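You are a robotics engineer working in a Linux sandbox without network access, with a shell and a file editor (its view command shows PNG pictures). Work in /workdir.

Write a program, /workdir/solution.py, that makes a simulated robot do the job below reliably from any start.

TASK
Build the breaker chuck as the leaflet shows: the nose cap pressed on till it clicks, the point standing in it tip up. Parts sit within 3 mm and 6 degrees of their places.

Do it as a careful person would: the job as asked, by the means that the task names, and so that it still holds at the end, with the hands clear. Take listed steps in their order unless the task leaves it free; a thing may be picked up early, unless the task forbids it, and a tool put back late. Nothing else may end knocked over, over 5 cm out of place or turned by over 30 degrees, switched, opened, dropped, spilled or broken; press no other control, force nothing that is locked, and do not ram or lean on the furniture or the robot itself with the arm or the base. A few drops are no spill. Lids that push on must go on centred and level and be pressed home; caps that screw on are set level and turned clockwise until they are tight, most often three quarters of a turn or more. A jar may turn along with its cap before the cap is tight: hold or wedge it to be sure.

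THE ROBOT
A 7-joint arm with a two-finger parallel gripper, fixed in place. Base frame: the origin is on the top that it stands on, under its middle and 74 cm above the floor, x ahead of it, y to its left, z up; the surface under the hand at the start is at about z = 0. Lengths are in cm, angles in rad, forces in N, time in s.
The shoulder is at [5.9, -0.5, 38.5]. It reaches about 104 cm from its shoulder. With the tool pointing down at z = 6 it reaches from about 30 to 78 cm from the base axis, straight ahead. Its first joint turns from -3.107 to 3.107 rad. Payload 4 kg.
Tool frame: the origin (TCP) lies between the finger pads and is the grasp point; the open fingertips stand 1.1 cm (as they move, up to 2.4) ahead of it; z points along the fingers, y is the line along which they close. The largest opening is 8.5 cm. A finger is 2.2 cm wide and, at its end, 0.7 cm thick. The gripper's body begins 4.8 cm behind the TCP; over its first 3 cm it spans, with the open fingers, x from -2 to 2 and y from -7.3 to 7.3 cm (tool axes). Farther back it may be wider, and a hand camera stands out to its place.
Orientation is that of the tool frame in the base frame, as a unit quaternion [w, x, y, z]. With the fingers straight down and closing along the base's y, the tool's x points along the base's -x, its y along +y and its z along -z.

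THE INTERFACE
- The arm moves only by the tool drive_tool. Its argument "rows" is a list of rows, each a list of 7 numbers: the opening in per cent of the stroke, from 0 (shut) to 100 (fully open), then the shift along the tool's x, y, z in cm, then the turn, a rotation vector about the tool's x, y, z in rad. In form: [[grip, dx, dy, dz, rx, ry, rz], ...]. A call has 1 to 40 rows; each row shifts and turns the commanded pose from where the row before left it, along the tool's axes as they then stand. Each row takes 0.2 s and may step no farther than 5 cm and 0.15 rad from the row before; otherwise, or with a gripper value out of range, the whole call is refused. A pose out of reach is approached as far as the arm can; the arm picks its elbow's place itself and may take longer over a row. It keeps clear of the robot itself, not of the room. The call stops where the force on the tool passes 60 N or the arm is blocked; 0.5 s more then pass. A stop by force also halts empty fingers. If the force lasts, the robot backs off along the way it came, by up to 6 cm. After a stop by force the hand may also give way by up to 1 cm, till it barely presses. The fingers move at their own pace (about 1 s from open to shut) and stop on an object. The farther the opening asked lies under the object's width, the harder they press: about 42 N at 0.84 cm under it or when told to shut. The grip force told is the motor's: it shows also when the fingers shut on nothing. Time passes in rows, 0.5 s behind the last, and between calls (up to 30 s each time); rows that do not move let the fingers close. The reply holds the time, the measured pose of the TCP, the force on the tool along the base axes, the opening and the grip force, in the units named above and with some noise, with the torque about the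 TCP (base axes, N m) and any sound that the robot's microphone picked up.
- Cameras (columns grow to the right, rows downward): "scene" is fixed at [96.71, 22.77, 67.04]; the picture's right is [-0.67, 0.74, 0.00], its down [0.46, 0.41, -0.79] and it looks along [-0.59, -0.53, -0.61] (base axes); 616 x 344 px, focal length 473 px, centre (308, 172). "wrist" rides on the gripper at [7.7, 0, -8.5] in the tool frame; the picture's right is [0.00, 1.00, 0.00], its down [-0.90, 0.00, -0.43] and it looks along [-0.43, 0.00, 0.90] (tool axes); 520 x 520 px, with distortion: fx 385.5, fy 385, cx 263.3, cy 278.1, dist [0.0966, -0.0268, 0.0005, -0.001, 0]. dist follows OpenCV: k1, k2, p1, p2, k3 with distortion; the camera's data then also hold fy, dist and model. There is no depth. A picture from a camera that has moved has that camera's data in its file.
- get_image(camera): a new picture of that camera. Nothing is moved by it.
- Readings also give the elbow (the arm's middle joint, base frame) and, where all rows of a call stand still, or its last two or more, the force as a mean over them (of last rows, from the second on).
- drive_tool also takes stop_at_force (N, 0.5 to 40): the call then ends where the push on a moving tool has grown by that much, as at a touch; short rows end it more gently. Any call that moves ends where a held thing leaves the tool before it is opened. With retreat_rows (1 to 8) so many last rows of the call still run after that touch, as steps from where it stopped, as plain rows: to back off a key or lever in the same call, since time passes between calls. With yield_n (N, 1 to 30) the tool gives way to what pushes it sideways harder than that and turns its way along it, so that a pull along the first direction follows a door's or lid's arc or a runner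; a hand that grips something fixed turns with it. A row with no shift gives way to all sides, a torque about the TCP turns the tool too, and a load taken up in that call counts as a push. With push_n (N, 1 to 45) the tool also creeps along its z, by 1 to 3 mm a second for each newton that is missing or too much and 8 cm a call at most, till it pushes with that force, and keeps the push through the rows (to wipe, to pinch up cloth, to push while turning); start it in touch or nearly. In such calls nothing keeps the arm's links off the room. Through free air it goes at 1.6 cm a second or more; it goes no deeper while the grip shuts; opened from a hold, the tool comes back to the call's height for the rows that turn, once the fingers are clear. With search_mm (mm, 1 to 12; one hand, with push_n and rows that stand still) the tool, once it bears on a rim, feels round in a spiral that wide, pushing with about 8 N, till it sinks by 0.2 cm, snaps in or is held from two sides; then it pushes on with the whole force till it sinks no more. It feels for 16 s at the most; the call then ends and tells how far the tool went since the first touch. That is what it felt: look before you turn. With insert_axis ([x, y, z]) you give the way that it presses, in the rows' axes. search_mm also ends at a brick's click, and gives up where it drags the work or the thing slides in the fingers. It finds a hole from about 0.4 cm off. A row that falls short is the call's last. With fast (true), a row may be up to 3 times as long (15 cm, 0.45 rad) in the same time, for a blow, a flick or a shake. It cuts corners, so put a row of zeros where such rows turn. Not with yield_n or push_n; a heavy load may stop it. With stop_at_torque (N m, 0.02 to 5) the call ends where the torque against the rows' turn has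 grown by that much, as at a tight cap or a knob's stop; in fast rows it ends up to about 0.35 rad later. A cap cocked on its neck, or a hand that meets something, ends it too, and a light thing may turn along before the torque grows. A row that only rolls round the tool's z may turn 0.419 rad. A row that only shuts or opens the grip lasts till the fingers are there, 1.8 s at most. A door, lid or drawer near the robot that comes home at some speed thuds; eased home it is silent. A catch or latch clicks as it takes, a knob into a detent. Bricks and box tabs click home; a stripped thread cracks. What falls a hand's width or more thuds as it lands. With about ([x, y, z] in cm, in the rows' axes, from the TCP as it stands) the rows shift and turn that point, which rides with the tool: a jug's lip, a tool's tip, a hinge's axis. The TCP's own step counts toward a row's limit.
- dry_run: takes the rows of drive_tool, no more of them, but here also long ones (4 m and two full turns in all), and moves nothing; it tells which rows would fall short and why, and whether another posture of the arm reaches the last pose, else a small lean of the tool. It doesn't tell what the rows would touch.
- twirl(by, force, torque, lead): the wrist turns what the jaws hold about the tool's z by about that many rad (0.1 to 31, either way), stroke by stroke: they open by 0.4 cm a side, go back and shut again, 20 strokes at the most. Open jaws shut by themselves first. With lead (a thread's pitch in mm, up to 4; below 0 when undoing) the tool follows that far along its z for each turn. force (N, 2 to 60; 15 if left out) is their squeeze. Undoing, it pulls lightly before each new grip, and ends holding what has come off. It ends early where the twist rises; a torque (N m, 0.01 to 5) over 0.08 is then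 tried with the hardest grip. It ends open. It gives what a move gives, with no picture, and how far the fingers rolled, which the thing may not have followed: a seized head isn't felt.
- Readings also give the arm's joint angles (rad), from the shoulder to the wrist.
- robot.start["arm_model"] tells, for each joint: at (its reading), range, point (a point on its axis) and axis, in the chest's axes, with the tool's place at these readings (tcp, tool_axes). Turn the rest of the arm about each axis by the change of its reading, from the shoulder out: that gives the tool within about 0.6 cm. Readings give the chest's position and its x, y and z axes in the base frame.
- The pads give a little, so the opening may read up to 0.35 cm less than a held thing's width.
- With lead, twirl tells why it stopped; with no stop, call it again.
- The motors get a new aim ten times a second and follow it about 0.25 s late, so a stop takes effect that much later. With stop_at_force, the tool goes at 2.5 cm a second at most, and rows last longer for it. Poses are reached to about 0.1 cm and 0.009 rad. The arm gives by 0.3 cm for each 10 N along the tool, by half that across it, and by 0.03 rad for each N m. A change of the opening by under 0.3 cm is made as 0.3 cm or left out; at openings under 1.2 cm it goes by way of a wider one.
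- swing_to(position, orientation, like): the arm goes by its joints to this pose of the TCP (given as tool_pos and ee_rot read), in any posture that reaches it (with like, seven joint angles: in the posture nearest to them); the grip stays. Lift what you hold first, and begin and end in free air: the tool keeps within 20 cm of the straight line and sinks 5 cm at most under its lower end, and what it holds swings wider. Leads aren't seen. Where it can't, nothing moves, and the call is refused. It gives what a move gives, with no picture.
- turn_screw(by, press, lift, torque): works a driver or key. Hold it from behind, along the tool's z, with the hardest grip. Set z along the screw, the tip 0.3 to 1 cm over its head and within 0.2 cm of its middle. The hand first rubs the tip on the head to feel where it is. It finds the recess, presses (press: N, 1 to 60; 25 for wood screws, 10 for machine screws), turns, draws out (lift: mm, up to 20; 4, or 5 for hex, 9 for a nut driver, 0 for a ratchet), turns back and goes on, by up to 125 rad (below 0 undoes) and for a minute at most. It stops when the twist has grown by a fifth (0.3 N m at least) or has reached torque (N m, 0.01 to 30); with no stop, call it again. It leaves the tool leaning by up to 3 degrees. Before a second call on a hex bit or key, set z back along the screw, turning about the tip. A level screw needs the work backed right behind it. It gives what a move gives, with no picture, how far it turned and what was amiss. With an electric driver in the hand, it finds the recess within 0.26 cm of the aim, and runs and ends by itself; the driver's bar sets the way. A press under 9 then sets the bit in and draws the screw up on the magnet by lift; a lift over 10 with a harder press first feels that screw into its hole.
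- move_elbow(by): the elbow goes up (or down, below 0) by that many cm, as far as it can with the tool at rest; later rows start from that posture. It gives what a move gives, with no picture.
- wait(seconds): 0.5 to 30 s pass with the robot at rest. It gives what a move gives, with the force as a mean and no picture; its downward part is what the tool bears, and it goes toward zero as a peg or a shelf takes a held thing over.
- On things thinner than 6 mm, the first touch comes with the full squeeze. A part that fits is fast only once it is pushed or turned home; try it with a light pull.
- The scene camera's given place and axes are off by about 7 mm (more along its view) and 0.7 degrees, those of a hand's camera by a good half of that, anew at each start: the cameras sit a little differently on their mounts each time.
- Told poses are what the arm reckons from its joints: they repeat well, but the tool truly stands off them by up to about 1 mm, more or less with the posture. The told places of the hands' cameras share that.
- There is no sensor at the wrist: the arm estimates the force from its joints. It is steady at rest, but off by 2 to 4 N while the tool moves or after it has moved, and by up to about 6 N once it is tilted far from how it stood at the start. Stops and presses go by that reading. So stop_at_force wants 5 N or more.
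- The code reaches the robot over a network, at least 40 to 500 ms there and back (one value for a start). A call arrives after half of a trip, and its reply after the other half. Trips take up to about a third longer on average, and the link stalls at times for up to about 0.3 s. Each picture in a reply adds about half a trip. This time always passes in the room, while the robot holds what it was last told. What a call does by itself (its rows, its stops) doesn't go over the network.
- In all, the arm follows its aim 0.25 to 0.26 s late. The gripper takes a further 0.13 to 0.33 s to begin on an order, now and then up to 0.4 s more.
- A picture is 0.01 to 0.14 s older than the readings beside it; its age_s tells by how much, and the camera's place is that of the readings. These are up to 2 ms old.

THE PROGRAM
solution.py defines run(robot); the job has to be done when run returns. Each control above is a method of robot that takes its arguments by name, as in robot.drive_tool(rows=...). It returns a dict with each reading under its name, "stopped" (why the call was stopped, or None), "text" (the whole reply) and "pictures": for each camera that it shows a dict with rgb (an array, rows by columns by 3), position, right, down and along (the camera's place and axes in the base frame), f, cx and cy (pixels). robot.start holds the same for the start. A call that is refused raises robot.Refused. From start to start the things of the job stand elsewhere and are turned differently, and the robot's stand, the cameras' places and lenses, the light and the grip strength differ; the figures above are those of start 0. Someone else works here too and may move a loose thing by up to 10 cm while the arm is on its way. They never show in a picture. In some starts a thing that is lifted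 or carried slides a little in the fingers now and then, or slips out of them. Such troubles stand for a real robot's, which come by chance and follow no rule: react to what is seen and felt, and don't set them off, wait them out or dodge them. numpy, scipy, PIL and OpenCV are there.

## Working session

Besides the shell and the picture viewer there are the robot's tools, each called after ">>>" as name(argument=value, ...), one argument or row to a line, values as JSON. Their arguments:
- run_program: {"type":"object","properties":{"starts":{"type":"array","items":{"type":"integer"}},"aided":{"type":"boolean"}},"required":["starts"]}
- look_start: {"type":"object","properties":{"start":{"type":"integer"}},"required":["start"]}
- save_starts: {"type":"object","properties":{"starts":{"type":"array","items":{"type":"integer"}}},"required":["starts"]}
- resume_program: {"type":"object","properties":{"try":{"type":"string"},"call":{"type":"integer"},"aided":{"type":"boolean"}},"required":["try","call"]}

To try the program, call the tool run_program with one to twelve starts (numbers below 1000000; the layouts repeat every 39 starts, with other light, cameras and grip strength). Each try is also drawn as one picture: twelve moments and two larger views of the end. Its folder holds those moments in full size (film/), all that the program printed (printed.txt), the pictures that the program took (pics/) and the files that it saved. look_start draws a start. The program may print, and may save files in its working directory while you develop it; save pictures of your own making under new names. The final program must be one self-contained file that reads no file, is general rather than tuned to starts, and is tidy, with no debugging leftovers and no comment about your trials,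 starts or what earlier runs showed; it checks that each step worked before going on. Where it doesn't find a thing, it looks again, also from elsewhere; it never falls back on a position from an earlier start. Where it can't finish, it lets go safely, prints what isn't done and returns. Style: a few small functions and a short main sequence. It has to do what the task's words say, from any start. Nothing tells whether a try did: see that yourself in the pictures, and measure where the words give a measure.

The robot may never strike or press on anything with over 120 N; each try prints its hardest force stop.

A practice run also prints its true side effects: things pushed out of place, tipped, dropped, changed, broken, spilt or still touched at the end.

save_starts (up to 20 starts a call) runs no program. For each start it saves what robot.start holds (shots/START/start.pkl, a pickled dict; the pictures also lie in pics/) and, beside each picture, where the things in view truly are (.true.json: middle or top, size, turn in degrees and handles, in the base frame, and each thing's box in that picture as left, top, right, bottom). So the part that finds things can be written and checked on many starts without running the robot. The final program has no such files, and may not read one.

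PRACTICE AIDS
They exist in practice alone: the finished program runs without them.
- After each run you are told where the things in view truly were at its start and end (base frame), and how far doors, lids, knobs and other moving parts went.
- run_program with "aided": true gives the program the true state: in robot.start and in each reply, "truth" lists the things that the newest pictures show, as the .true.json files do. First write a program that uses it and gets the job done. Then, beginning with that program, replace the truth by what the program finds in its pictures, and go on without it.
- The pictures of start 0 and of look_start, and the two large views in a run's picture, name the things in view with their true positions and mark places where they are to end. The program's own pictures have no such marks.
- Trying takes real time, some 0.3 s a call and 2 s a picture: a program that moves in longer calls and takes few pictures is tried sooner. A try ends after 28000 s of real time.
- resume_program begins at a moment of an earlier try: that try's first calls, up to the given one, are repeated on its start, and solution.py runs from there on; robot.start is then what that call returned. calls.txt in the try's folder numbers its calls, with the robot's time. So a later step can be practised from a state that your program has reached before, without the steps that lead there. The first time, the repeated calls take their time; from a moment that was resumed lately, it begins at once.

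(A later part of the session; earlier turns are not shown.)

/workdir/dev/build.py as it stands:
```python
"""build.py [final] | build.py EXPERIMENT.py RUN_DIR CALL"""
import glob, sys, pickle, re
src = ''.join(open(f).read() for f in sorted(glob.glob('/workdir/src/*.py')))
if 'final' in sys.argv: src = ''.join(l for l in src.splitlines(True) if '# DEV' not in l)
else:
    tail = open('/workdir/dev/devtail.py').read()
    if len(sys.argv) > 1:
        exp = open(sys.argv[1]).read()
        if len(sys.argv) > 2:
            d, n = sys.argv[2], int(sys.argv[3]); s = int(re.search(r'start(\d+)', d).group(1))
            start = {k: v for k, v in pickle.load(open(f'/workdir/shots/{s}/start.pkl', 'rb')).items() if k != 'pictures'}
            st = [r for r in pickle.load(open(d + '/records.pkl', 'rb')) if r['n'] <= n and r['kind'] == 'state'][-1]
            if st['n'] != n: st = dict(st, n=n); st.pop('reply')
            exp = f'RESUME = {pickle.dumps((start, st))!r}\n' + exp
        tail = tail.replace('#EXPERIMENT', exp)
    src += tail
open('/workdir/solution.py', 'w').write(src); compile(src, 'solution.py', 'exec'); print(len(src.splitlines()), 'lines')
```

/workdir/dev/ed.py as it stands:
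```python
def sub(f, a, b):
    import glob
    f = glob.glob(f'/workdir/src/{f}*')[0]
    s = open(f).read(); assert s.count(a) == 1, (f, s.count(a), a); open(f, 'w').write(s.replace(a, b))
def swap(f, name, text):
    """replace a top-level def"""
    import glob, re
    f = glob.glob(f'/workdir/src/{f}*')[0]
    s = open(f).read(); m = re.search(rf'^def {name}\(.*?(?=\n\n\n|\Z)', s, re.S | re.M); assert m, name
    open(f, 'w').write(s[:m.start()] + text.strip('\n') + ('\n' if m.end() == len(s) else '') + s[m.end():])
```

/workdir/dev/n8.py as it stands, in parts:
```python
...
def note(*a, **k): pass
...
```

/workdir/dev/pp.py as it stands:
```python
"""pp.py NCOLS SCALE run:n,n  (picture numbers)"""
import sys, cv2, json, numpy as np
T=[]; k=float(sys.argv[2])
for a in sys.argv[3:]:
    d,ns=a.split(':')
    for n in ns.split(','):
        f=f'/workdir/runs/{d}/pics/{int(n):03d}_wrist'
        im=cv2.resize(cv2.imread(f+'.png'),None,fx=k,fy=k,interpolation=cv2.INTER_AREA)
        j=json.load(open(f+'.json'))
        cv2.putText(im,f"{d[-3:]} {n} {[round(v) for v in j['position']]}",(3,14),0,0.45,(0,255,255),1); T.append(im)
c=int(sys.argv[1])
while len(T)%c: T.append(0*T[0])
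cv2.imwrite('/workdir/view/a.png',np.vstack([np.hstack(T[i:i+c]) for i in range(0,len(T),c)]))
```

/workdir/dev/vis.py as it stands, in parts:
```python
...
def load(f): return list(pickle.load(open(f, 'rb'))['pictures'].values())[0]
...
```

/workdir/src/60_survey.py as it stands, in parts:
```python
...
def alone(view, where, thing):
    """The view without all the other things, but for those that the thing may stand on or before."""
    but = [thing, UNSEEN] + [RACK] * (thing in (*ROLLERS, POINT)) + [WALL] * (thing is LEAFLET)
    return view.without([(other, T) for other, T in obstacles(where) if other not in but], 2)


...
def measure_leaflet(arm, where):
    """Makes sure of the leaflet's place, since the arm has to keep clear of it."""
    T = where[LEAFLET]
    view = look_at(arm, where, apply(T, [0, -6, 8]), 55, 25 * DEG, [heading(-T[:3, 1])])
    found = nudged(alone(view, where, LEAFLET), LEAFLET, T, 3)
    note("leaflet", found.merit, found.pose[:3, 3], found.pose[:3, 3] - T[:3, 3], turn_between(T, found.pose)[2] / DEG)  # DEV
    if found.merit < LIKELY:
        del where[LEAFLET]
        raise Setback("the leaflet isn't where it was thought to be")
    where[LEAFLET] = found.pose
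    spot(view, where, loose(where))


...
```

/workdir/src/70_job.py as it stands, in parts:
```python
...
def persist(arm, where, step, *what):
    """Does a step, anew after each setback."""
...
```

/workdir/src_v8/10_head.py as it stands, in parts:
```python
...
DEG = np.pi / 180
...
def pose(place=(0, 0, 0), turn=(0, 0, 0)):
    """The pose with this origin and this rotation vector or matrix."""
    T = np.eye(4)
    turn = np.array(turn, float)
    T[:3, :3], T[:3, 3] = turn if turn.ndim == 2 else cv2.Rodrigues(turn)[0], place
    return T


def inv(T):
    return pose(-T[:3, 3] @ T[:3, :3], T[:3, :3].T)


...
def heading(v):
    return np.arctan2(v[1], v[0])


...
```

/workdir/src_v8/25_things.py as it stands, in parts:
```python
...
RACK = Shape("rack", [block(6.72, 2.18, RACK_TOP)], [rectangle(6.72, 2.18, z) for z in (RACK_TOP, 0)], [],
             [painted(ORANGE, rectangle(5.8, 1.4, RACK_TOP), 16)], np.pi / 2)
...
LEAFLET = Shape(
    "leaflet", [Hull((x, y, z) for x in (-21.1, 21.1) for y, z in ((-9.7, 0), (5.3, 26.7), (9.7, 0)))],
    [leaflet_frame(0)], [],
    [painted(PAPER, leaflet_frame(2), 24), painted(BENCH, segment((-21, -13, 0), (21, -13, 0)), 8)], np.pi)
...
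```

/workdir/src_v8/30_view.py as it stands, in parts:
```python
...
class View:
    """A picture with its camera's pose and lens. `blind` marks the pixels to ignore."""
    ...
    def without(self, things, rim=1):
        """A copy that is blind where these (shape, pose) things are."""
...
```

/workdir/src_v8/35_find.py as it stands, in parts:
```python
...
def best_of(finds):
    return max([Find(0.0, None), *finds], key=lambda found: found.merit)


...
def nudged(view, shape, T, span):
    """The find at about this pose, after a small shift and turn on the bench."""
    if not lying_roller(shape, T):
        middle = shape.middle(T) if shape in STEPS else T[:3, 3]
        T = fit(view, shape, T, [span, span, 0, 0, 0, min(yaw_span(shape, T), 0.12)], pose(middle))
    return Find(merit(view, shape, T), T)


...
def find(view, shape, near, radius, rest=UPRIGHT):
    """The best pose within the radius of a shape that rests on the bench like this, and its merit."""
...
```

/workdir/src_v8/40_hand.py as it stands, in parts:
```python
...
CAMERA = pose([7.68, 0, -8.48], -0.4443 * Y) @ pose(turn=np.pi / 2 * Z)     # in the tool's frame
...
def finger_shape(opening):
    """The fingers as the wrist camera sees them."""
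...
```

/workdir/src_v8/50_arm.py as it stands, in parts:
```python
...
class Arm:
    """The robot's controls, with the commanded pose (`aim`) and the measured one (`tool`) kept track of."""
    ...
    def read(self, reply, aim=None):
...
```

```bash
cd /workdir; cat src/25_things.py; cat src/35_find.py
```

```text
# ---------------------------------------------------------------- the things

# Colours are log(red/green), log(blue/green) and log(brightness), all relative to the bench.
BENCH, PAPER, STEEL = (0.01, -0.01, -0.07), (0.16, -0.16, 0.65), (0.16, -0.13, 0.25)
GREEN, TEAL, RED = (-0.05, -0.19, -0.18), (-0.28, -0.12, -0.2), (1.05, -0.23, -0.22)
ORANGE, GREY, BLACK = (0.38, -0.46, 0.12), (0.08, -0.07, -0.3), (0.14, -0.11, -0.57)

TUBE_TOP, POCKET_X, RACK_TOP = 11.0, 2.0, 3.02

SPINDLE = Shape(
    "spindle", [block(5.44, 5.44, 1.05), block(3.8, 3.8, 2.2), Drum(2.9, 0, 3.6), Drum(1.3, 0, TUBE_TOP)],
    [rectangle(5.44, 5.44, 1.05), rectangle(3.8, 3.8, 2.2), circle(2.9, 3.6), circle(0.96, TUBE_TOP)]
    + [circle(0.655, 3.6, s * POCKET_X) for s in (1, -1)]
    + [circle(0.51, 2.48, x, y) for x, y in product((3.05, -3.05), repeat=2)]
    + [circle(0.33, 1.1, c, c) for c in (4.75, -4.75)],
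    [Drum(1.29, 4.6, 9.6)],
    [painted(GREEN, rectangle(4.8, 4.8, 1.05), 16), painted(STEEL, circle(2.9, 3), 8)], np.pi / 2)

RACK = Shape("rack", [block(6.72, 2.18, RACK_TOP)], [rectangle(6.72, 2.18, z) for z in (RACK_TOP, 0)], [],
             [painted(ORANGE, rectangle(5.8, 1.4, RACK_TOP), 16)], np.pi / 2)


def leaflet_frame(inset):
    corners = [(s * (21.1 - inset), 15.2 + t * (15.2 - inset)) for s, t in ((1, 1), (-1, 1), (-1, -1), (1, -1))]
    return polygon(*((x, -9.6 + 0.49 * up, 0.2 + 0.872 * up) for x, up in corners))


LEAFLET = Shape(
    "leaflet", [Hull((x, y, z) for x in (-21.1, 21.1) for y, z in ((-9.7, 0), (5.3, 26.7), (9.7, 0)))],
    [leaflet_frame(0)], [],
    [painted(PAPER, leaflet_frame(2), 24), painted(BENCH, segment((-21, -13, 0), (21, -13, 0)), 8)], np.pi)

STAND = Shape("robot's stand", [Hull(product((-10, 12), (-13.5, 21.5), (0, 10))), Drum(9, 0, 10),
                                Drum(5.5, 0, 42, x=6), Drum(3.5, 0, 120, x=-5.5, y=17.5)])
WALL = Shape("wall along the rack, and the next workplace", [
    Hull(product((-60, 120), (40, 70), (0, 150))), Hull(product((-100, -45), (0, 40), (0, 28)))])
UNSEEN = Shape("room not yet seen", [block(200, 200, 27)])


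@dataclass
class Grip:
    """A way to hold a part, told as if it stood upright."""
    width: float                # between the finger pads
    low: float                  # how far over its foot the fingertips end
    tilts: tuple = (12, 0, 24, 36, 44, 52, 60, -12, -24, -36)      # of the tool in degrees, the best first
    squeeze: float = 1.0        # how far under the width the fingers are told to shut
    spare: float = 2.0          # how far over the width they open
    offset: float = 0.0         # of the TCP from the part's axis, along the line of closing
    bite: float = 2.0           # how far past the axis the pads may reach
    drop: float | None = 0.0    # how far over its seat it is let go; None if the grip only serves to carry
    endwise: bool = False       # the pads are on its ends; `low` is then told as if it lay on its side

    @property
    def release(self):
        """The opening that lets go."""
        return self.width + min(self.spare, 1.5)


@dataclass(eq=False, kw_only=True)
class Part(Shape):
    width: float
    height: float
    grips: list                 # for when it stands, the best first
    side_grips: list            # for when it lies
    seat: float                 # height of its foot when it is in place
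    entry: float = TUBE_TOP     # height of the rim that its foot has to pass
    two_way: bool = False       # both ends are alike
    in_rack: tuple = ()         # the place of its foot in the rack

    def __post_init__(self):
        self.flip = pose(self.height * Z, np.pi * X)
        # how it may rest on the bench, and how else it may come to rest: on or in the rack, or leaning
        tips = (0, 90) if self.two_way else (0, 90, -90, 180)
        self.rests = [self.tipped(a) for a in tips]
        if self.in_rack:
            self.odd_rests = [shifted(rest, RACK_TOP * Z) for rest in self.rests] + [pose(self.in_rack * Z)]
        else:
            self.odd_rests = [self.tipped(a + b) for a in tips[::3] for b in (-30, -15, 15, 30)]

    def middle(self, T):
        return apply(T, self.height / 2 * Z)

    def tipped(self, degrees):
        """Its pose on the bench when it is tipped by this angle."""
        turn = pose(turn=degrees * DEG * Y)
        rise = np.abs(turn[2, [0, 2]]) @ [self.width, self.height] / 2
        return shifted(turn, rise * Z - self.middle(turn))

    def frame(self, grip):
        """The frame in which the grip is told, in the part's own."""
        return pose([-self.width / 2, 0, self.height / 2], np.c_[Y, Z, X]) if grip.endwise else UPRIGHT


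def ring_part(name, colour, width, height, rims, wall, grips, hollow=0.0, **handling):
    """A ring, or a cup with this hollow under a thin lid.

    Its rims (radius, height) begin with the outer and the inner one of its top face.
    """
    top, bore, lid = rims[0][0], min(rim[0] for rim in rims), height - 0.4
    rims = rims + ([(hollow, 0.08), (hollow, lid), (bore, lid)] if hollow else [])
    solids = [Drum(wall.r - 0.03, 0.1, height - 0.3, max(bore, hollow) + 0.05),
              Drum(top, lid + 0.05, height - 0.03, bore + 0.12)]
    side_grips = [replace(grips[-1], tilts=(44, 52, 60, -36, 90)),
                  Grip(height, width - 1.6, (0,), grips[0].squeeze, drop=None, endwise=True)]
    beside = [segment((0, y, 0), (0, y, height / 2)) for y in (width / 2 + 1.2, -width / 2 - 1.2)]
    swatches = [painted(colour, circle((top + rims[1][0]) / 2, height - 0.2), 10), painted(BENCH, np.vstack(beside), 4)]
    return Part(name, solids, [circle(*rim) for rim in rims], [wall], swatches, width=width, height=height,
                grips=grips, side_grips=side_grips, two_way=not hollow, **handling)


ROLLERS = [Part(name, [Drum(0.6, 0.15, 2.65), Drum(0.47, 0, 2.8)],
                [circle(0.45, 2.8), circle(0.6, 2.65), circle(0.6, 0.15)], [Drum(0.6, 0.2, 2.6)],
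                [painted(STEEL, circle(0.25, 2.8), 7)], width=1.2, height=2.8,
                grips=[Grip(1.2, 1.25, (-15, -12, -20, -25, -30, -35), bite=0.5)],
                side_grips=[Grip(1.2, 0.7, (-35, -45, 45, 55, -60, -90, 90), spare=1.2, bite=0.5, drop=0.55),
                            Grip(2.8, 0.15, (0, 12, -12), spare=1.4, bite=0.3, drop=None, endwise=True)],
                seat=2.4, entry=3.6, two_way=True, in_rack=(x, 0, 2))
           for name, x in (("first locking roller", 4.36), ("second locking roller", 0.21))]
RING = ring_part("locking ring", GREY, 5.97, 2.1, [(2.94, 2.07), (1.35, 2.07), (2.95, 0.07)], Drum(2.96, 0.2, 1.7),
                 [Grip(5.97, 1.1)], hollow=2.66, seat=3.6)
SPRING = ring_part("coil spring", STEEL, 3.6, 2.4, [(1.79, 2.4), (1.43, 2.4), (1.75, 0.11)], Coil(1.78, 0.2, 2.2),
                   [Grip(3.6, 0.5)], seat=5.7)
BUFFER = ring_part("buffer ring", RED, 4.0, 1.1, [(1.87, 1.1), (1.42, 1.11), (2.0, 0.11), (1.33, 0.08)],
                   Drum(1.98, 0.2, 0.7),
                   [Grip(1.1, 0.5, (0,), squeeze=0.15, spare=1.0, offset=1.45, drop=2.45),
                    Grip(4.0, 0.15, squeeze=0.8, drop=None)],
                   seat=8.1)
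SLEEVE = ring_part("grip sleeve", TEAL, 5.35, 4.0, [(2.37, 4.0), (1.36, 3.92), (2.65, 3.69), (2.63, 0.03)],
                   Drum(2.55, 0.9, 3.4), [Grip(5.35, 1.8)], hollow=2.04, seat=5.7)
CAP = ring_part("nose cap", BLACK, 3.8, 1.7, [(1.59, 1.7), (1.04, 1.72), (1.9, 0.08)], Drum(1.88, 0.2, 1.3),
                [Grip(3.8, 0.3, squeeze=0.27, drop=0.2)], hollow=1.44, seat=9.8)
SHAFT, TIP = Drum(0.89, 0.1, 11.2), Drum(0.89, 11.2, 15.9, taper=0.17)
POINT = Part("point", [SHAFT, TIP], [circle(0.9, 6.4), circle(0.88, 0.1)], [replace(SHAFT, z0=3.2), TIP],
             [painted(GREY, segment((0, 0, 7), (0, 0, 14)), 6), painted(STEEL, segment((0, 0, 1), (0, 0, 6)), 4),
              painted(BENCH, polygon((0, 2, 10), (0, 0, 19), (0, -2, 10))[:-9], 6)],
             width=1.8, height=16.0, grips=[Grip(1.8, 9.3)],
             side_grips=[Grip(1.8, 5.85, (-35, -45, 45, 55, 65, -60, -90, 90), spare=1.4, bite=0.78, drop=0.6)],
             seat=6.0, entry=11.5, in_rack=(-4.35, 0, 0.4))

STEPS = [*ROLLERS, RING, SPRING, BUFFER, SLEEVE, CAP, POINT]


# ---------------------------------------------------------------- finding things in pictures

Find = namedtuple("Find", "merit pose")


def best_of(finds):
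    return max([Find(0.0, None), *finds], key=lambda found: found.merit)


def in_batches(function, rows, size):
    """The function's values for all the rows, worked out batch by batch to spare memory."""
    return np.concatenate([function(rows[i:i + size]) for i in range(0, len(rows), size)])


def placed(samples, T):
    """Edge samples moved by a pose or by a stack of poses."""
    R = np.swapaxes(T[..., :3, :3], -1, -2)
    return np.concatenate([samples[:, :3] @ R + T[..., None, :3, 3], samples[:, 3:] @ R], axis=-1)


def poses(twists):
    """A stack of poses from rows of shift and rotation vector."""
    T = np.tile(np.eye(4), (len(twists), 1, 1))
    T[:, :3, :3], T[:, :3, 3] = Rotation.from_rotvec(twists[:, 3:]).as_matrix(), twists[:, :3]
    return T


def grid(spans, steps):
    """All combinations of multiples of each step that cover each span either way."""
    axes = [s * np.arange(-round(span / s), round(span / s) + 1) for span, s in zip(spans, steps)]
    return np.stack(np.meshgrid(*axes, indexing="ij"), -1).reshape(-1, len(axes))


def seen(view, shape, T):
    """The shape's edge samples that face the camera when it has pose T, in its own frame."""
    return shape.outline(apply(inv(T), view.eye))


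def edge_match(view, shape, T):
    return view.support(placed(seen(view, shape, T), T))


def colour_match(view, shape, T, shifts=np.zeros(3)):
    """How well the picture has every colour of the shape at this pose, or at shifts of it: 1 at best."""
    likeness = [view.likeness(shifts[..., None, :] + apply(T, s[:, :3]), s[:, 3:]) for s in shape.swatches]
    return np.exp(np.average(np.log(np.add(likeness, 0.02)), axis=0, weights=[len(s) for s in shape.swatches]))


def lying_roller(shape, T):
    """Such a one is told by its patch of steel; its reflections would mislead a fit by edges."""
    return shape in ROLLERS and abs(T[2, 2]) < 0.5


def patch_match(view, roller, T):
    """How well a roller at each of these poses fills a steel patch of its own: 1 at best."""
    foot, axis = T[:, None, :3, 3], T[:, None, :3, 2]
    side = unit(np.cross(axis, foot - view.eye))
    ahead, crest = unit(np.cross(foot - view.eye, side)), 0.5 * np.cross(axis, side)
    bulge = np.abs((crest * ahead).sum(-1, keepdims=True))
    spine = foot + np.linspace(0.15, roller.height - 0.15, 6)[:, None] * axis
    core = [spine + crest * np.cos(a) + 0.5 * side * np.sin(a) for a in (-1.1, 0, 1.1)]
    rim = [spine[:, 1:5] + k * side for k in (-0.9, -0.7, 0.7, 0.9)]
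    rim += [spine[:, [end]] + sign * (bulge + gap) * ahead + k * side
            for end, sign in ((0, -1), (-1, 1)) for gap in (0.3, 0.5) for k in (-0.3, -0.1, 0.1, 0.3)]
    core, rim = (view.project(np.concatenate(points, axis=1)) for points in (core, rim))
    return view.mean_shown(sample(view.steel, core), core) + sample(1 - view.steel, rim).mean(-1) - 1


def merit(view, shape, T):
    """How well the picture shows the shape's edges and colours at this pose, from 0 to 1."""
    if lying_roller(shape, T):
        return max(patch_match(view, shape, T[None])[0], 0) ** 2
    return max(edge_match(view, shape, T), 0) ** 0.62 * colour_match(view, shape, T) ** 0.38


def in_sight(view, shape, T):
    return view.shows(view.project(apply(T, seen(view, shape, T)[:, :3]))).mean() > 0.85


def settle(scenes, start, spread, reaches=(3, 2, 1.5)):
    """Fits parameters so that model edges lie on picture edges.

    scenes(x) lists (view, shape, pose) for parameters x; `spread` is how far they may be from `start`.
    """
    x, spread = np.array(start, float), np.maximum(spread, 1e-5)
    for reach in reaches:
        marks = []
        for view, shape, T in scenes(x):
            samples = seen(view, shape, T)
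            marks.append((samples[:, :3], *view.nearest_edges(placed(samples, T), reach)))

        def misses(y):
            return np.concatenate([((view.project(apply(T, P)) - found) * n).sum(1)
                                   for (view, _, T), (P, found, n, _) in zip(scenes(y), marks)])

        trust, first, step = np.concatenate([m[3] for m in marks]), misses(x), np.zeros(len(x))
        slopes = np.array([misses(x + d) - first for d in np.diag(spread * 1e-3)]).T / 1e-3
        for _ in range(6):
            weight = trust / (1 + ((first + slopes @ step) / (0.35 * reach)) ** 2) / 2
            step = -np.linalg.solve(slopes.T * weight @ slopes + np.eye(len(x)),
                                    slopes.T @ (weight * first) + (x - start) / spread)
        x = x + step * spread
    return x


def fit(view, shape, T, span, pivot=None):
    """The pose that puts the shape's edges on the picture's.

    It differs from T by about `span` at most: shifts along and turns about the axes of the pivot.
    """
    pivot = T if pivot is None else pivot
    local = inv(pivot) @ T
    step = 2.5 * view.pixel_size(pivot[:3, 3])
    twists, outline = grid(span, [step] * 3 + [step / shape.size] * 3), seen(view, shape, T)
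    support = in_batches(lambda some: view.support(placed(outline, pivot @ poses(some) @ local), 1.2), twists, 400)
    best = twists[np.argmax(support - 0.02 * ((twists / np.maximum(span, 1e-5)) ** 2).sum(1))]

    def moved(x):
        return pivot @ pose(x[:3], x[3:]) @ local

    return moved(settle(lambda x: [(view, shape, moved(x))], best, span))


def nudged(view, shape, T, span):
    """The find at about this pose, after a small shift and turn on the bench."""
    if not lying_roller(shape, T):
        middle = shape.middle(T) if shape in STEPS else T[:3, 3]
        T = fit(view, shape, T, [span, span, 0, 0, 0, min(yaw_span(shape, T), 0.12)], pose(middle))
    return Find(merit(view, shape, T), T)


def yaw_span(shape, T):
    return shape.yaw_span if abs(T[2, 2]) > 0.99 else np.pi / 2


def guess_by_edges(view, shape, rest, places, step):
    """The best few poses near these places, by colours first and then by edges."""
    yaws, options = grid([yaw_span(shape, rest)], [0.16])[:, 0], []
    for yaw in yaws:
        turned = pose(turn=yaw * Z) @ rest
        colour = in_batches(lambda some: colour_match(view, shape, turned, some), places, 5000)
        best = np.argsort(-colour)[:max(1500 // len(yaws), 250)]
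        outline = placed(seen(view, shape, shifted(turned, places[best[0]])), turned)
        blur = max(0.8, 0.4 * step / view.pixel_size(places[best[0]]))
        edges = view.support(outline + places[best, None] @ np.eye(3, 6), blur)
        options.append(np.c_[places[best, :2], np.full(len(best), yaw), np.sqrt(colour[best]) * (0.05 + edges.clip(0))])
    options = np.vstack(options)
    for _ in range(3):
        x, y, yaw, _ = options[options[:, 3].argmax()]
        options[np.linalg.norm((options[:, :3] - [x, y, yaw]) * [1, 1, shape.size], axis=1) < shape.size / 2, 3] = -1
        yield pose([x, y, 0], yaw * Z) @ rest


def guess_by_patch(view, roller, rest, places, step):
    """The best pose of a lying roller near these places."""
    def matches(options):
        return in_batches(lambda T: patch_match(view, roller, T), poses(options @ np.eye(6)[[0, 1, 5]]) @ rest, 2000)

    uv = view.project(places + roller.middle(rest))
    places = places[np.argsort(-sample(view.steel - cv2.blur(view.steel, (61, 61)), uv))[:1500]]
    options = np.vstack([places + yaw * Z for yaw in 0.3 * np.arange(11)])
    for fineness in (3, 9):
        options = options[matches(options).argmax()] + grid([3] * 3, [1] * 3) * [step, step, 0.3] / fineness
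    match = matches(options)
    x, y, yaw = options[match > match.max() - 0.02].mean(0)
    yield pose([x, y, 0], yaw * Z) @ rest


def find(view, shape, near, radius, rest=UPRIGHT):
    """The best pose within the radius of a shape that rests on the bench like this, and its merit."""
    step = max(shape.size / 9, 0.3)
    places = grid([radius] * 2, [step] * 2)
    places = np.c_[places[np.hypot(*places.T) < radius + step] + near[:2]] @ np.eye(2, 3)
    places = places[view.shows(view.project(places))]
    guess = guess_by_patch if lying_roller(shape, rest) else guess_by_edges
    guesses = guess(view, shape, rest, places, step) if len(places) else []
    return best_of(nudged(view, shape, T, step) for T in guesses)


def identify(views, part, near):
    """The pose near this place that suits all the pictures best, however the part has come to rest."""
    finds = []
    for view, (i, rest) in product(views, enumerate(part.rests + part.odd_rests)):
        T = find(view, part, near, 7, rest).pose
        if T is not None:
            merits = [nudged(other, part, T, 0.15).merit for other in views]
            finds.append(Find(np.mean(merits) - 0.02 * (i >= len(part.rests)), T))
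    return best_of(finds)
```

```bash
cd /workdir; ls runs/043_start0/pics | head -30; python dev/pp.py 3 0.8 043_start0:7,23 043_start20:34 2>&1 | tail -3
```

```text
000_scene.json
000_scene.png
000_wrist.json
000_wrist.png
005_wrist.json
005_wrist.png
009_wrist.json
009_wrist.png
013_wrist.json
013_wrist.png
017_wrist.json
017_wrist.png
020_wrist.json
020_wrist.png
024_wrist.json
024_wrist.png
028_wrist.json
028_wrist.png
030_wrist.json
030_wrist.png
034_wrist.json
034_wrist.png
037_wrist.json
037_wrist.png
041_wrist.json
041_wrist.png
047_wrist.json
047_wrist.png
051_wrist.json
051_wrist.png
    im=cv2.resize(cv2.imread(f+'.png'),None,fx=k,fy=k,interpolation=cv2.INTER_AREA)
cv2.error: OpenCV(4.12.0) /io/opencv/modules/imgproc/src/resize.cpp:4208: error: (-215:Assertion failed) !ssize.empty() in function 'resize'
```

```bash
cd /workdir; cat dev/pp.py; ls runs/043_start20/pics | grep png | tr '\n' ' '; python dev/pp.py 3 0.8 043_start0:9,28 043_start20:41 2>&1 | tail -3
```

```text
"""pp.py NCOLS SCALE run:n,n  (picture numbers)"""
import sys, cv2, json, numpy as np
T=[]; k=float(sys.argv[2])
for a in sys.argv[3:]:
    d,ns=a.split(':')
    for n in ns.split(','):
        f=f'/workdir/runs/{d}/pics/{int(n):03d}_wrist'
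        im=cv2.resize(cv2.imread(f+'.png'),None,fx=k,fy=k,interpolation=cv2.INTER_AREA)
        j=json.load(open(f+'.json'))
        cv2.putText(im,f"{d[-3:]} {n} {[round(v) for v in j['position']]}",(3,14),0,0.45,(0,255,255),1); T.append(im)
c=int(sys.argv[1])
while len(T)%c: T.append(0*T[0])
cv2.imwrite('/workdir/view/a.png',np.vstack([np.hstack(T[i:i+c]) for i in range(0,len(T),c)]))
000_scene.png 000_wrist.png 007_wrist.png 011_wrist.png 013_wrist.png 016_wrist.png 020_wrist.png 023_wrist.png 026_wrist.png 028_wrist.png 032_wrist.png 036_wrist.png 040_wrist.png 046_wrist.png 050_wrist.png 055_wrist.png 060_wrist.png 062_wrist.png 066_wrist.png 069_wrist.png 073_wrist.png 076_wrist.png 080_wrist.png 083_wrist.png 085_wrist.png 088_wrist.png 091_wrist.png     im=cv2.resize(cv2.imread(f+'.png'),None,fx=k,fy=k,interpolation=cv2.INTER_AREA)
cv2.error: OpenCV(4.12.0) /io/opencv/modules/imgproc/src/resize.cpp:4208: error: (-215:Assertion failed) !ssize.empty() in function 'resize'
```

```bash
cd /workdir; python dev/pp.py 3 0.8 043_start0:9,28 043_start20:40 2>&1 | tail -3
```

```text
(no output)
```

View /workdir/view/a.png

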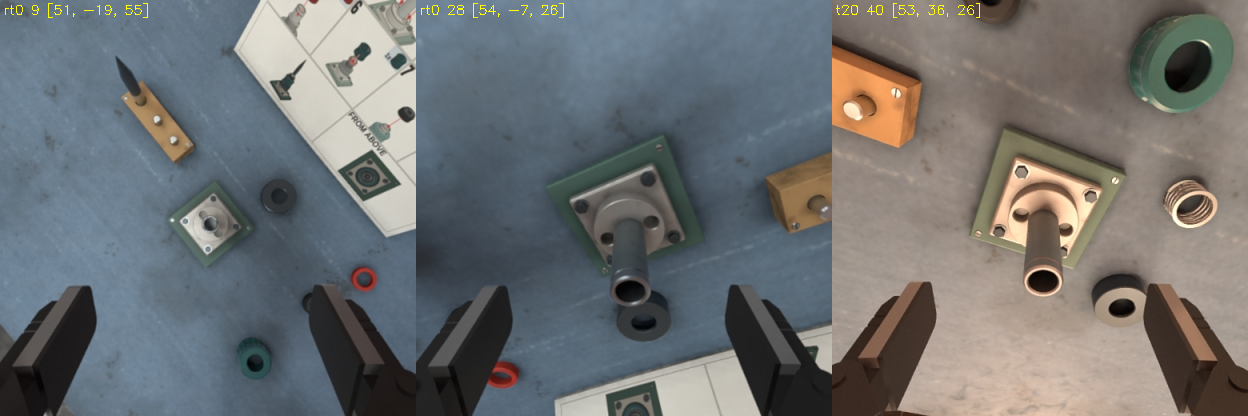

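```bash
cd /workdir; python dev/pp.py 2 1 043_start0:30 043_start20:46 2>&1 | tail -3
```

```text
(no output)
```

View /workdir/view/a.png

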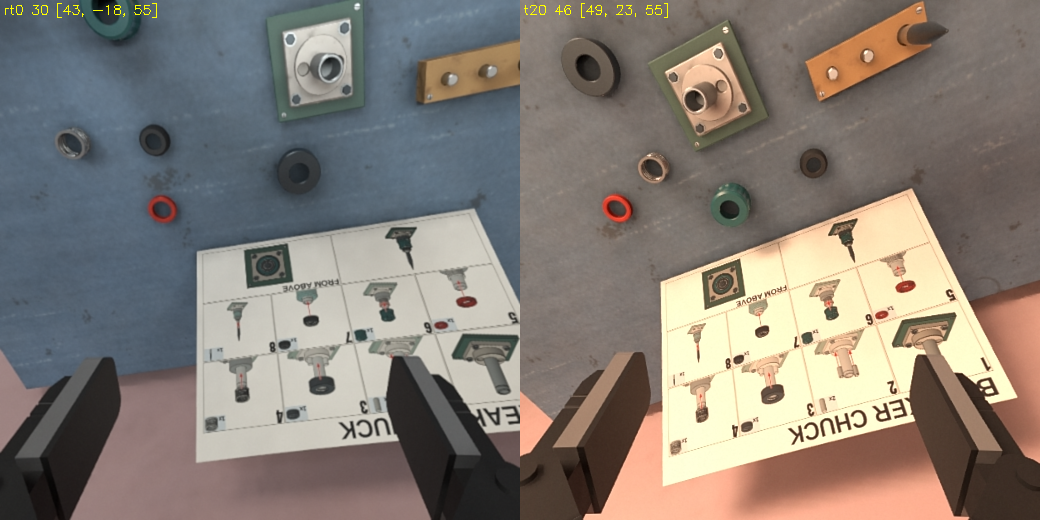

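```bash
cd /workdir; cat src/30_view.py | head -70; cat runs/043_start0/pics/030_wrist.json; ls dev
```

```text
# ---------------------------------------------------------------- pictures

def sample(image, uv, mode=cv2.INTER_LINEAR):
    """The image's values at pixels uv; zero off the picture."""
    flat = np.clip(uv, -9, 9999).astype(np.float32).reshape(-1, 2)
    rows = np.resize(flat, (len(flat) // 1000 + 1, 1000, 2))
    values = cv2.remap(image, rows, None, mode).reshape(-1, *image.shape[2:])
    return values[:len(flat)].reshape(uv.shape[:-1] + image.shape[2:])


def edge_directions(tone):
    """Per pixel: the doubled angle of its edge as a vector, of length 1 where the edge is clear."""
    gx, gy = (cv2.Sobel(tone, cv2.CV_32F, *d, scale=1 / 8) for d in ((1, 0), (0, 1)))
    xx, yy, xy = (gx * gx).sum(2), (gy * gy).sum(2), (gx * gy).sum(2)
    return np.dstack([xx - yy, 2 * xy]) / (xx + yy + 0.025 ** 2)[..., None]


def bench_relative(rgb):
    """The picture's colours relative to the bench round them, which is the bluest large area."""
    r, g, b = np.moveaxis(np.log(cv2.GaussianBlur(rgb, (0, 0), 0.7) + 6), -1, 0)
    colour = np.dstack([r - g, b - g, (r + g + b) / 3])
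    blueness = 2 * b - r - g - (colour[..., 2] < np.percentile(colour[..., 2], 20))
    colour -= np.median(colour[blueness >= np.percentile(blueness, 75)], axis=0)
    bench = np.exp(-((colour / np.float32([0.08, 0.06, 0.8])) ** 4).sum(-1))
    colour[..., 2] -= cv2.blur(bench * colour[..., 2], (101, 101)) / (cv2.blur(bench, (101, 101)) + 0.02)
    return colour


class View:
    """A picture with its camera's pose and lens. `blind` marks the pixels to ignore."""

    def __init__(self, picture):
        axes = np.array([picture[k] for k in ("right", "down", "along")]).T
        self.camera = pose(picture["position"], Rotation.from_matrix(axes).as_matrix())
        self.focal = np.array([picture["f"], picture.get("fy", picture["f"])])
        self.centre = np.array([picture["cx"], picture["cy"]])
        self.dist = np.array(picture.get("dist", np.zeros(5)), float)
        self.rgb = picture["rgb"].astype(np.float32)
        self.tone = cv2.GaussianBlur(np.sqrt(self.rgb / np.median(self.rgb) + 0.04), (0, 0), 0.7)
        self.colour = bench_relative(self.rgb)
        self.grain = edge_directions(self.tone)
        warmth = self.colour[..., 0] - self.colour[..., 1]
        warm = np.maximum((warmth - 0.06) / 0.16, (self.rgb[..., 0] - 235) / 10)
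        self.steel = np.minimum(warm, (0.65 - warmth) / 0.2).clip(0, 1)     # 0 on the bench and on the rack
        self.blind = np.zeros(self.rgb.shape[:2], np.uint8)

    @property
    def eye(self):
        return self.camera[:3, 3]

    def pixel_size(self, place):
        return np.linalg.norm(place - self.eye) / self.focal[0]

    def project(self, P):
        Q = (P - self.eye) @ self.camera[:3, :3]
        depth = np.maximum(Q[..., 2], 1e-3)
        x, y = Q[..., 0] / depth, Q[..., 1] / depth
        k1, k2, p1, p2, k3 = self.dist
        r = np.minimum(x * x + y * y, 2)
        bent = [x * k + 2 * p1 * x * y + p2 * (r + 2 * x * x), y * k + p1 * (r + 2 * y * y) + 2 * p2 * x * y]
        return np.stack(bent, -1) * self.focal + self.centre

    def shows(self, uv):
        return sample(1 - self.blind, uv, cv2.INTER_NEAREST) > 0

    def in_front(self, corners):
        """Corners of that part of a convex solid which lies in front of the camera."""
{"position": [43.11, -18.24, 55.46], "right": [1.0, -0.0035, 0.0049], "down": [-0.0056, -0.8624, 0.5061], "along": [0.0025, -0.5061, -0.8624], "f": 385.5, "cx": 263.3, "cy": 278.1, "fy": 385.0, "dist": [0.0966, -0.0268, 0.0005, -0.001, 0], "model": "radial", "age_s": 0.079}base.py
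build.py
c1.py
col.py
common.py
crop.py
devtail.py
dims.py
e1.py
e2.py
e3.py
e4.py
e5.py
ed.py
f1.py
f2.py
f3.py
f4.py
f5.py
f6.py
f7.py
fallen.pkl
fix0.npy
g1.py
g10.py
g11.py
g2.py
g3.py
g4.py
g5.py
g6.py
g7.py
g8.py
g9.py
h1.py
h2.py
h3.py
h4.py
h5.py
k1.py
k2.py
k3.py
k4.py
k5.py
k6.py
k7.py
k8.py
k9.py
lay.py
lg.sh
looks.pkl
m1.py
m2.py
m3.py
m4.py
mont.py
n1.pkl
n1.py
n2.py
n3.py
n4.py
n5.py
n5_0.pkl
n5_1.pkl
n6.py
n7.py
n8.py
plate.py
pp.py
pv.py
s1.py
s10.py
s11.py
s12.py
s2.py
s3.py
s4.py
s5.py
s6.py
s7.py
s8.py
s9.py
sheet.py
slides.py
stats.py
t1.py
t2.py
t3.py
t4.py
v1.py
vis.py
x1.py
x10.py
x2.py
x3.py
x4.py
x5.py
x6.py
x7.py
x8.py
x9.py
```

```bash
cd /workdir; cat dev/base.py; cat > dev/q1.py <<'EOF'
exec(open('/workdir/dev/base.py').read())
import json, time
from PIL import Image
for d, n, T0, true in (('043_start0', 30, pose([44.08, -52.02, 0], -171 * DEG * Z), [55.5, -51.1]), ('043_start20', 46, pose([55.54, 55.8, 0], 7 * DEG * Z), [55.4, 56.0])):
    f = f'/workdir/runs/{d}/pics/{n:03d}_wrist'
    p = json.load(open(f + '.json')); p['rgb'] = np.array(Image.open(f + '.png').convert('RGB'))
    v = View(p); v = v.without([(finger_shape(8.5), v.camera @ inv(CAMERA))])
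    t = time.time()
    a = nudged(v, LEAFLET, T0, 3); t1 = time.time(); b = find(v, LEAFLET, T0[:3, 3], 18); t2 = time.time()
    print(d, true, round(a.merit, 2), a.pose[:2, 3], round(t1 - t, 1), '|', round(b.merit, 2), b.pose[:2, 3], heading(b.pose[:3, 0]) / DEG, round(t2 - t1, 1))
EOF
python dev/q1.py
```

```text
import numpy as np, cv2, pickle, time
from scipy.spatial.transform import Rotation as Rot

CAM_P = np.array([7.7, 0, -8.5])
CAM_R = np.array([[0, 1, 0], [-0.903, 0, -0.4297], [-0.4297, 0, 0.903]]).T

def rot_of(q): return Rot.from_quat([q[1], q[2], q[3], q[0]]).as_matrix()
def quat_of(R):
    x, y, z, w = Rot.from_matrix(R).as_quat(); return [w, x, y, z]
def unit(v): v = np.asarray(v, float); return v / np.linalg.norm(v)
def down(yaw):
    c, s = np.cos(yaw), np.sin(yaw)
    return np.array([[-c, -s, 0], [-s, c, 0], [0, 0, -1.]]).T
def look(target, along, dist, pic_down):
    a = unit(along); d = unit(pic_down - a * (a @ pic_down)); r = np.cross(d, a)
    R = np.array([r, d, a]).T @ CAM_R.T
    R = Rot.from_matrix(R).as_matrix()
    return np.asarray(target) - a * dist - R @ CAM_P, R

class Arm:
    def __init__(s, robot):
        s.r = robot; s.grip = 100; s.take(robot.start); s.log = []
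    def take(s, o, aim=None):
        s.o = o; s.p = np.array(o['tool_pos'], float); s.R = rot_of(o['ee_rot'])
        if aim is None or o['stopped'] or np.linalg.norm(aim[0] - s.p) > .4: s.ap, s.aR, s.n = s.p, s.R, 1
        else:
            s.n += 1; s.ap = aim[0] + (s.p - aim[0]) / s.n; s.aR = aim[1] @ Rot.from_rotvec(Rot.from_matrix(aim[1].T @ s.R).as_rotvec() / s.n).as_matrix()
        return o
    def rows(s, pts, step=4.0, turn=0.12):
        p, R = s.ap, s.aR; rows = []; s.poses = []
        for q, Q in pts:
            Q = R if Q is None else Q; q = np.asarray(q, float)
            w = Rot.from_matrix(R.T @ Q).as_rotvec()
            n = int(max(1, np.ceil(np.linalg.norm(q - p) / step), np.ceil(np.linalg.norm(w) / turn)))
            d = (q - p) / n; dR = Rot.from_rotvec(w / n).as_matrix()
            for i in range(n):
                rows.append([s.grip, *(R.T @ d), *(w / n)]); R = R @ dR; s.poses.append((p + d * (i + 1), R))
            p = q
        return [[float(x) for x in r] for r in rows]
    def go(s, *pts, step=4.0, turn=0.12, **kw):
        rows = s.rows(pts, step, turn)
        for i in range(0, len(rows), 40):
            o = s.take(s.r.drive_tool(rows=rows[i:i + 40], **kw), s.poses[i:i + 40][-1])
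            if o['stopped']: break
        return o
    def jaws(s, g, n=1):
        s.grip = g; return s.take(s.r.drive_tool(rows=[[g, 0, 0, 0, 0, 0, 0]] * n), (s.ap, s.aR))
    def snap(s, name, cam='wrist'):
        o = s.r.get_image(camera=cam); pic = o['pictures'][cam]
        pickle.dump({k: v for k, v in o.items()}, open(name + '.pkl', 'wb'))
        return pic
    def say(s, tag=''):
        o = s.o; print(tag, o['t'], o['tool_pos'], 'F', o['ft_force'], 'w', o['grip_width'], o['grip_force'], (o['stopped'] or '')[:30], {k: v for k, v in o.items() if k not in ('text', 'stopped', 't', 'tool_pos', 'ee_rot', 'ft_force', 'ft_torque', 'grip_width', 'grip_force', 'joint angles', 'elbow', 'chest position', 'chest axes', 'truth', 'pictures', 'arm_model', 'mean force') and 'joints allow' not in k and 'stopped in' not in k})

def skew(a): return np.array([[0, -a[2], a[1]], [a[2], 0, -a[0]], [-a[1], a[0], 0]])
class Kin:
    def __init__(s, start):
        m = start['arm_model']; C = np.array(start['chest axes']).T; c = np.array(start['chest position'])
        s.at = np.array(m['at']); s.lim = np.array(m['range'])
        s.pt = np.array(m['point']) @ C.T + c; s.ax = np.array([unit(a) for a in np.array(m['axis']) @ C.T])
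        s.tcp = C @ m['tcp'] + c; s.R0 = Rot.from_matrix(C @ np.array(m['tool_axes']).T).as_matrix()
        s.K = [skew(a) for a in s.ax]; s.K2 = [k @ k for k in s.K]
    def fk(s, q):
        R, t = np.eye(3), np.zeros(3); P, A = [], []
        for i, d in enumerate(q - s.at):
            P.append(R @ s.pt[i] + t); A.append(R @ s.ax[i])
            R = R @ (np.eye(3) + np.sin(d) * s.K[i] + (1 - np.cos(d)) * s.K2[i]); t = P[-1] - R @ s.pt[i]
        return R @ s.tcp + t, R @ s.R0, np.array(P), np.array(A)
    def ik(s, p, R, q=None):
        if q is None:
            w = p - 31 * R[:, 2] - s.pt[0]; az = np.arctan2(w[1], w[0])
            yaw = np.arctan2(R[1, 0], R[0, 0]); q = np.array([az, .6, 0, 1.3, 0, 1.2, (yaw - az + np.pi) % (2 * np.pi) - np.pi])
        q = np.array(q, float); W = np.array([1, 1, .1, 1, 1, 1, 1])
        for _ in range(60):
            t, Q, P, A = s.fk(q); e = np.r_[(p - t) / 30, Rot.from_matrix(R @ Q.T).as_rotvec()]
            if np.abs(e).max() < 1e-3: return q
            J = np.vstack([np.cross(A, t - P).T / 30, A.T]) * W
            d = W * (J.T @ np.linalg.solve(J @ J.T + 1e-3 * np.eye(6), e)); q = np.clip(q + d * min(1, .4 / np.abs(d).max()), s.lim[:, 0], s.lim[:, 1])
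        return None
def swing(a, kin, p, R):
    q = kin.ik(np.asarray(p, float), R)
    if q is None: print('no ik', p); return False
    try:
        a.take(a.r.swing_to(position=[float(x) for x in p], orientation=[float(x) for x in quat_of(R)], like=[float(x) for x in q]), (np.asarray(p, float), R)); a.n = 8
    except a.r.Refused as e:
        print('refused', e); return False
    return True
def tool(yaw, tilt=0.0):
    """x towards yaw; tilt>0 leans the fingers towards +x (camera on top)."""
    c, s = np.cos(yaw), np.sin(yaw)
    return np.array([[c, s, 0], [s, -c, 0], [0, 0, -1.]]).T @ Rot.from_rotvec([0, tilt, 0]).as_matrix()Traceback (most recent call last):
  File "/workdir/dev/q1.py", line 4, in <module>
    for d, n, T0, true in (('043_start0', 30, pose([44.08, -52.02, 0], -171 * DEG * Z), [55.5, -51.1]), ('043_start20', 46, pose([55.54, 55.8, 0], 7 * DEG * Z), [55.4, 56.0])):
                                              ^^^^
NameError: name 'pose' is not defined
```

```bash
cd /workdir; sed -i "1s|.*|import glob; exec(''.join(open(f).read() for f in sorted(glob.glob('/workdir/src/*.py'))) + open('/workdir/dev/devtail.py').read())|" dev/q1.py; python dev/q1.py
```

```text
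043_start0 [55.5, -51.1] 0.54 [ 44.3  -53.36] 0.2 | 0.9 [ 55.05 -51.68] -170.915146660916 1.3
043_start20 [55.4, 56.0] 0.55 [55.45 56.6 ] 0.2 | 0.56 [55.34 56.68] 7.822486795961195 1.2
```

```bash
cd /workdir; cat > /tmp/e.py <<'EOF'
exec(open('/workdir/dev/ed.py').read())
sub('60', '''    found = nudged(alone(view, where, LEAFLET), LEAFLET, T, 3)
''', '''    clear = alone(view, where, LEAFLET)
    found = best_of([nudged(clear, LEAFLET, T, 3), find(clear, LEAFLET, T[:3, 3], 18)])
''')
EOF
python /tmp/e.py
cat > dev/x11.py <<'EOF'
def run(robot):
    arm, where = Arm(robot), {}
    persist(arm, where, survey)
    note({k.name: (T[:2, 3].round(1).tolist(), round(heading(T[:3, 0]) / DEG)) for k, T in where.items() if k in (LEAFLET, RACK)}, len(where), [l for l in _LOG if '] leaflet' in l], level=-1)
    where[LEAFLET] = where[LEAFLET] @ pose([0, -3, 0], 1.0 * Z) if robot.start['tool_pos'][0] > 40 else where[LEAFLET] @ pose([30, 0, 0])
    persist(arm, where, survey)
    note({k.name: (T[:2, 3].round(1).tolist(), round(heading(T[:3, 0]) / DEG)) for k, T in where.items() if k in (LEAFLET, RACK)}, len(where), [l for l in _LOG if '] leaflet' in l], level=-1)
EOF
python dev/build.py dev/x11.py
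```

```text
1588 lines
```

>>> run_program(
  starts=[203,0,169,20],
)

```text
start 203: the program ran to its end; ended at 113 s after 42 calls; force stops 0; side effects: none; picture: runs/044_start203/film.png
truly, at the start (base frame, cm): locking ring middle [63.3, -7.5, 1.1], turned 93.0 degrees; coil spring middle [54.0, -15.2, 1.2], turned -111.0 degrees; buffer ring middle [70.7, -13.3, 0.6], turned -28.0 degrees; grip sleeve middle [45.0, -11.3, 2.0], turned -16.0 degrees; short breaker point middle [32.3, 17.1, 8.4], turned -36.0 degrees; rubber nose cap middle [38.6, 0.7, 0.9], turned 123.0 degrees
truly, at the end (base frame, cm): locking roller middle [36.0, 14.3, 3.4], turned -36.0 degrees; locking roller middle [39.4, 11.9, 3.4], turned -36.0 degrees; locking ring middle [63.3, -7.5, 1.1], turned 93.0 degrees; coil spring middle [54.0, -15.2, 1.2], turned -111.0 degrees; buffer ring middle [70.7, -13.3, 0.6], turned -28.0 degrees; grip sleeve middle [45.0, -11.3, 2.0], turned -16.0 degrees; short breaker point middle [32.3, 17.1, 8.4], turned -36.0 degrees; rubber nose cap middle [38.6, 0.7, 0.9], turned 123.0 degrees
[22] {'rack': ([36.0, 14.5], -36), 'leaflet': ([58.5, 27.6], -50)} 11 ['[22] leaflet 0.65 [58.52 27.6  -0.  ] [-0.33  0.6  -0.  ] 0.79']
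[42] {'rack': ([35.8, 14.4], -36), 'leaflet': ([58.3, 27.5], -50)} 11 ['[22] leaflet 0.65 [58.52 27.6  -0.  ] [-0.33  0.6  -0.  ] 0.79', "[22] {'rack': ([36.0, 14.5], -36), 'leaflet': ([58.5, 27.6], -50)} 11 ['[22] leaflet 0.65 [58.52 27.6  -0.  ] [-0.33  0.6  -0.  ] 0.79']", '[42] leaflet 0.81 [58.27 27.47 -0.  ] [ 2.14  1.77 -0.  ] -57.79']
calls 42 cpu 21

start 0: the program ran to its end; ended at 168 s after 59 calls; force stops 0; side effects: none; picture: runs/044_start0/film.png
truly, at the start (base frame, cm): locking roller middle [69.7, -20.6, 3.4], turned -171.0 degrees; locking roller middle [65.5, -21.3, 3.4], turned -171.0 degrees; locking ring middle [48.7, -32.3, 1.1], turned -19.0 degrees; coil spring middle [18.8, -28.6, 1.2], turned -153.0 degrees; buffer ring middle [28.8, -37.9, 0.6], turned -36.0 degrees; grip sleeve middle [27.1, -14.5, 2.0], turned -75.0 degrees; short breaker point middle [74.2, -19.9, 8.4], turned -171.0 degrees; rubber nose cap middle [29.3, -28.2, 0.9], turned -6.0 degrees; chuck leaflet middle [55.5, -51.1, 13.3], turned -171.0 degrees
truly, at the end (base frame, cm): locking roller middle [69.7, -20.6, 3.4], turned -171.0 degrees; locking roller middle [65.5, -21.3, 3.4], turned -171.0 degrees; locking ring middle [48.7, -32.3, 1.1], turned -19.0 degrees; coil spring middle [18.8, -28.6, 1.2], turned -153.0 degrees; buffer ring middle [28.8, -37.9, 0.6], turned -36.0 degrees; grip sleeve middle [27.1, -14.5, 2.0], turned -75.0 degrees; short breaker point middle [74.2, -19.9, 8.4], turned -171.0 degrees; rubber nose cap middle [29.3, -28.2, 0.9], turned -6.0 degrees
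[37] {'rack': ([69.4, -21.0], -171), 'leaflet': ([55.5, -51.2], -171)} 11 ['[20] leaflet 0.79 [ 55.48 -51.15  -0.  ] [-0.03 -1.39 -0.  ] -2.43']
[59] {'rack': ([69.8, -20.6], -171), 'leaflet': ([55.5, -50.9], -171)} 11 ['[20] leaflet 0.79 [ 55.48 -51.15  -0.  ] [-0.03 -1.39 -0.  ] -2.43', "[37] {'rack': ([69.4, -21.0], -171), 'leaflet': ([55.5, -51.2], -171)} 11 ['[20] leaflet 0.79 [ 55.48 -51.15  -0.  ] [-0.03 -1.39 -0.  ] -2.43']", '[59] leaflet 0.9 [ 55.54 -50.93  -0.  ] [ 0.56 -2.75  0.  ] -57.46']
calls 59 cpu 35

start 169: the program ran to its end; ended at 126 s after 42 calls; force stops 0; side effects: none; picture: runs/044_start169/film.png
truly, at the start (base frame, cm): locking roller middle [20.6, 69.7, 3.4], turned -81.0 degrees; locking roller middle [21.3, 65.5, 3.4], turned -81.0 degrees; locking ring middle [5.8, 37.5, 1.1], turned -8.0 degrees; coil spring middle [27.3, 43.5, 1.2], turned -146.0 degrees; buffer ring middle [42.4, 22.4, 0.6], turned 129.0 degrees; grip sleeve middle [25.3, 33.6, 2.0], turned -33.0 degrees; short breaker point middle [19.9, 74.2, 8.4], turned -81.0 degrees; rubber nose cap middle [28.6, 60.0, 0.9], turned -56.0 degrees
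truly, at the end (base frame, cm): locking roller middle [20.6, 69.7, 3.4], turned -81.0 degrees; locking roller middle [21.3, 65.5, 3.4], turned -81.0 degrees; locking ring middle [5.8, 37.5, 1.1], turned -8.0 degrees; coil spring middle [27.3, 43.5, 1.2], turned -146.0 degrees; buffer ring middle [42.4, 22.4, 0.6], turned 129.0 degrees; grip sleeve middle [25.3, 33.6, 2.0], turned -33.0 degrees; short breaker point middle [19.9, 74.2, 8.4], turned -81.0 degrees; rubber nose cap middle [28.6, 60.0, 0.9], turned -56.0 degrees
[1] REFUSED [ 1.61  0.49 -0.2   1.15  0.09  1.51  1.35] [ 1.47  0.31 -0.1   1.42  0.05  1.19  0.67]
[21] {'rack': ([20.4, 70.0], -81), 'leaflet': ([49.5, 62.1], -79)} 11 ['[21] leaflet 0.8 [49.51 62.07 -0.  ] [-0.05 -0.58 -0.  ] -0.63']
[41] {'rack': ([20.6, 69.8], -80), 'leaflet': ([48.8, 42.9], 102)} 11 ['[21] leaflet 0.8 [49.51 62.07 -0.  ] [-0.05 -0.58 -0.  ] -0.63', "[21] {'rack': ([20.4, 70.0], -81), 'leaflet': ([49.5, 62.1], -79)} 11 ['[21] leaflet 0.8 [49.51 62.07 -0.  ] [-0.05 -0.58 -0.  ] -0.63']", '[41] leaflet 0.56 [48.79 42.91 -0.  ] [-6.38 10.23 -0.  ] -179.27']
calls 41 cpu 21

start 20: the program ran to its end; ended at 115 s after 40 calls; force stops 0; side effects: none; picture: runs/044_start20/film.png
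truly, at the start (base frame, cm): locking roller middle [40.3, 25.6, 3.4], turned 9.0 degrees; locking roller middle [44.5, 26.3, 3.4], turned 9.0 degrees; locking ring middle [72.5, 18.9, 1.1], turned 18.0 degrees; coil spring middle [70.3, 31.5, 1.2], turned -172.0 degrees; buffer ring middle [78.3, 35.9, 0.6], turned 70.0 degrees; grip sleeve middle [61.6, 39.0, 2.0], turned 89.0 degrees; short breaker point middle [35.8, 24.9, 8.4], turned 9.0 degrees; rubber nose cap middle [48.8, 36.5, 0.9], turned 13.0 degrees
truly, at the end (base frame, cm): locking roller middle [40.3, 25.6, 3.4], turned 9.0 degrees; locking roller middle [44.5, 26.3, 3.4], turned 9.0 degrees; locking ring middle [72.5, 18.9, 1.1], turned 18.0 degrees; coil spring middle [70.3, 31.5, 1.2], turned -172.0 degrees; buffer ring middle [78.3, 35.9, 0.6], turned 70.0 degrees; grip sleeve middle [61.6, 39.0, 2.0], turned 89.0 degrees; short breaker point middle [35.8, 24.9, 8.4], turned 9.0 degrees; rubber nose cap middle [48.8, 36.5, 0.9], turned 13.0 degrees
[22] {'rack': ([40.0, 25.4], 9), 'leaflet': ([55.3, 56.3], 8)} 11 ['[22] leaflet 0.53 [55.33 56.28 -0.  ] [ 0.15 -0.34 -0.  ] -0.56']
[40] {'rack': ([40.1, 25.7], 9), 'leaflet': ([55.3, 56.2], 7)} 11 ['[22] leaflet 0.53 [55.33 56.28 -0.  ] [ 0.15 -0.34 -0.  ] -0.56', "[22] {'rack': ([40.0, 25.4], 9), 'leaflet': ([55.3, 56.3], 8)} 11 ['[22] leaflet 0.53 [55.33 56.28 -0.  ] [ 0.15 -0.34 -0.  ] -0.56']", '[40] leaflet 0.61 [55.28 56.19 -0.  ] [-0.5   2.86 -0.  ] -57.53']
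calls 40 cpu 21
```

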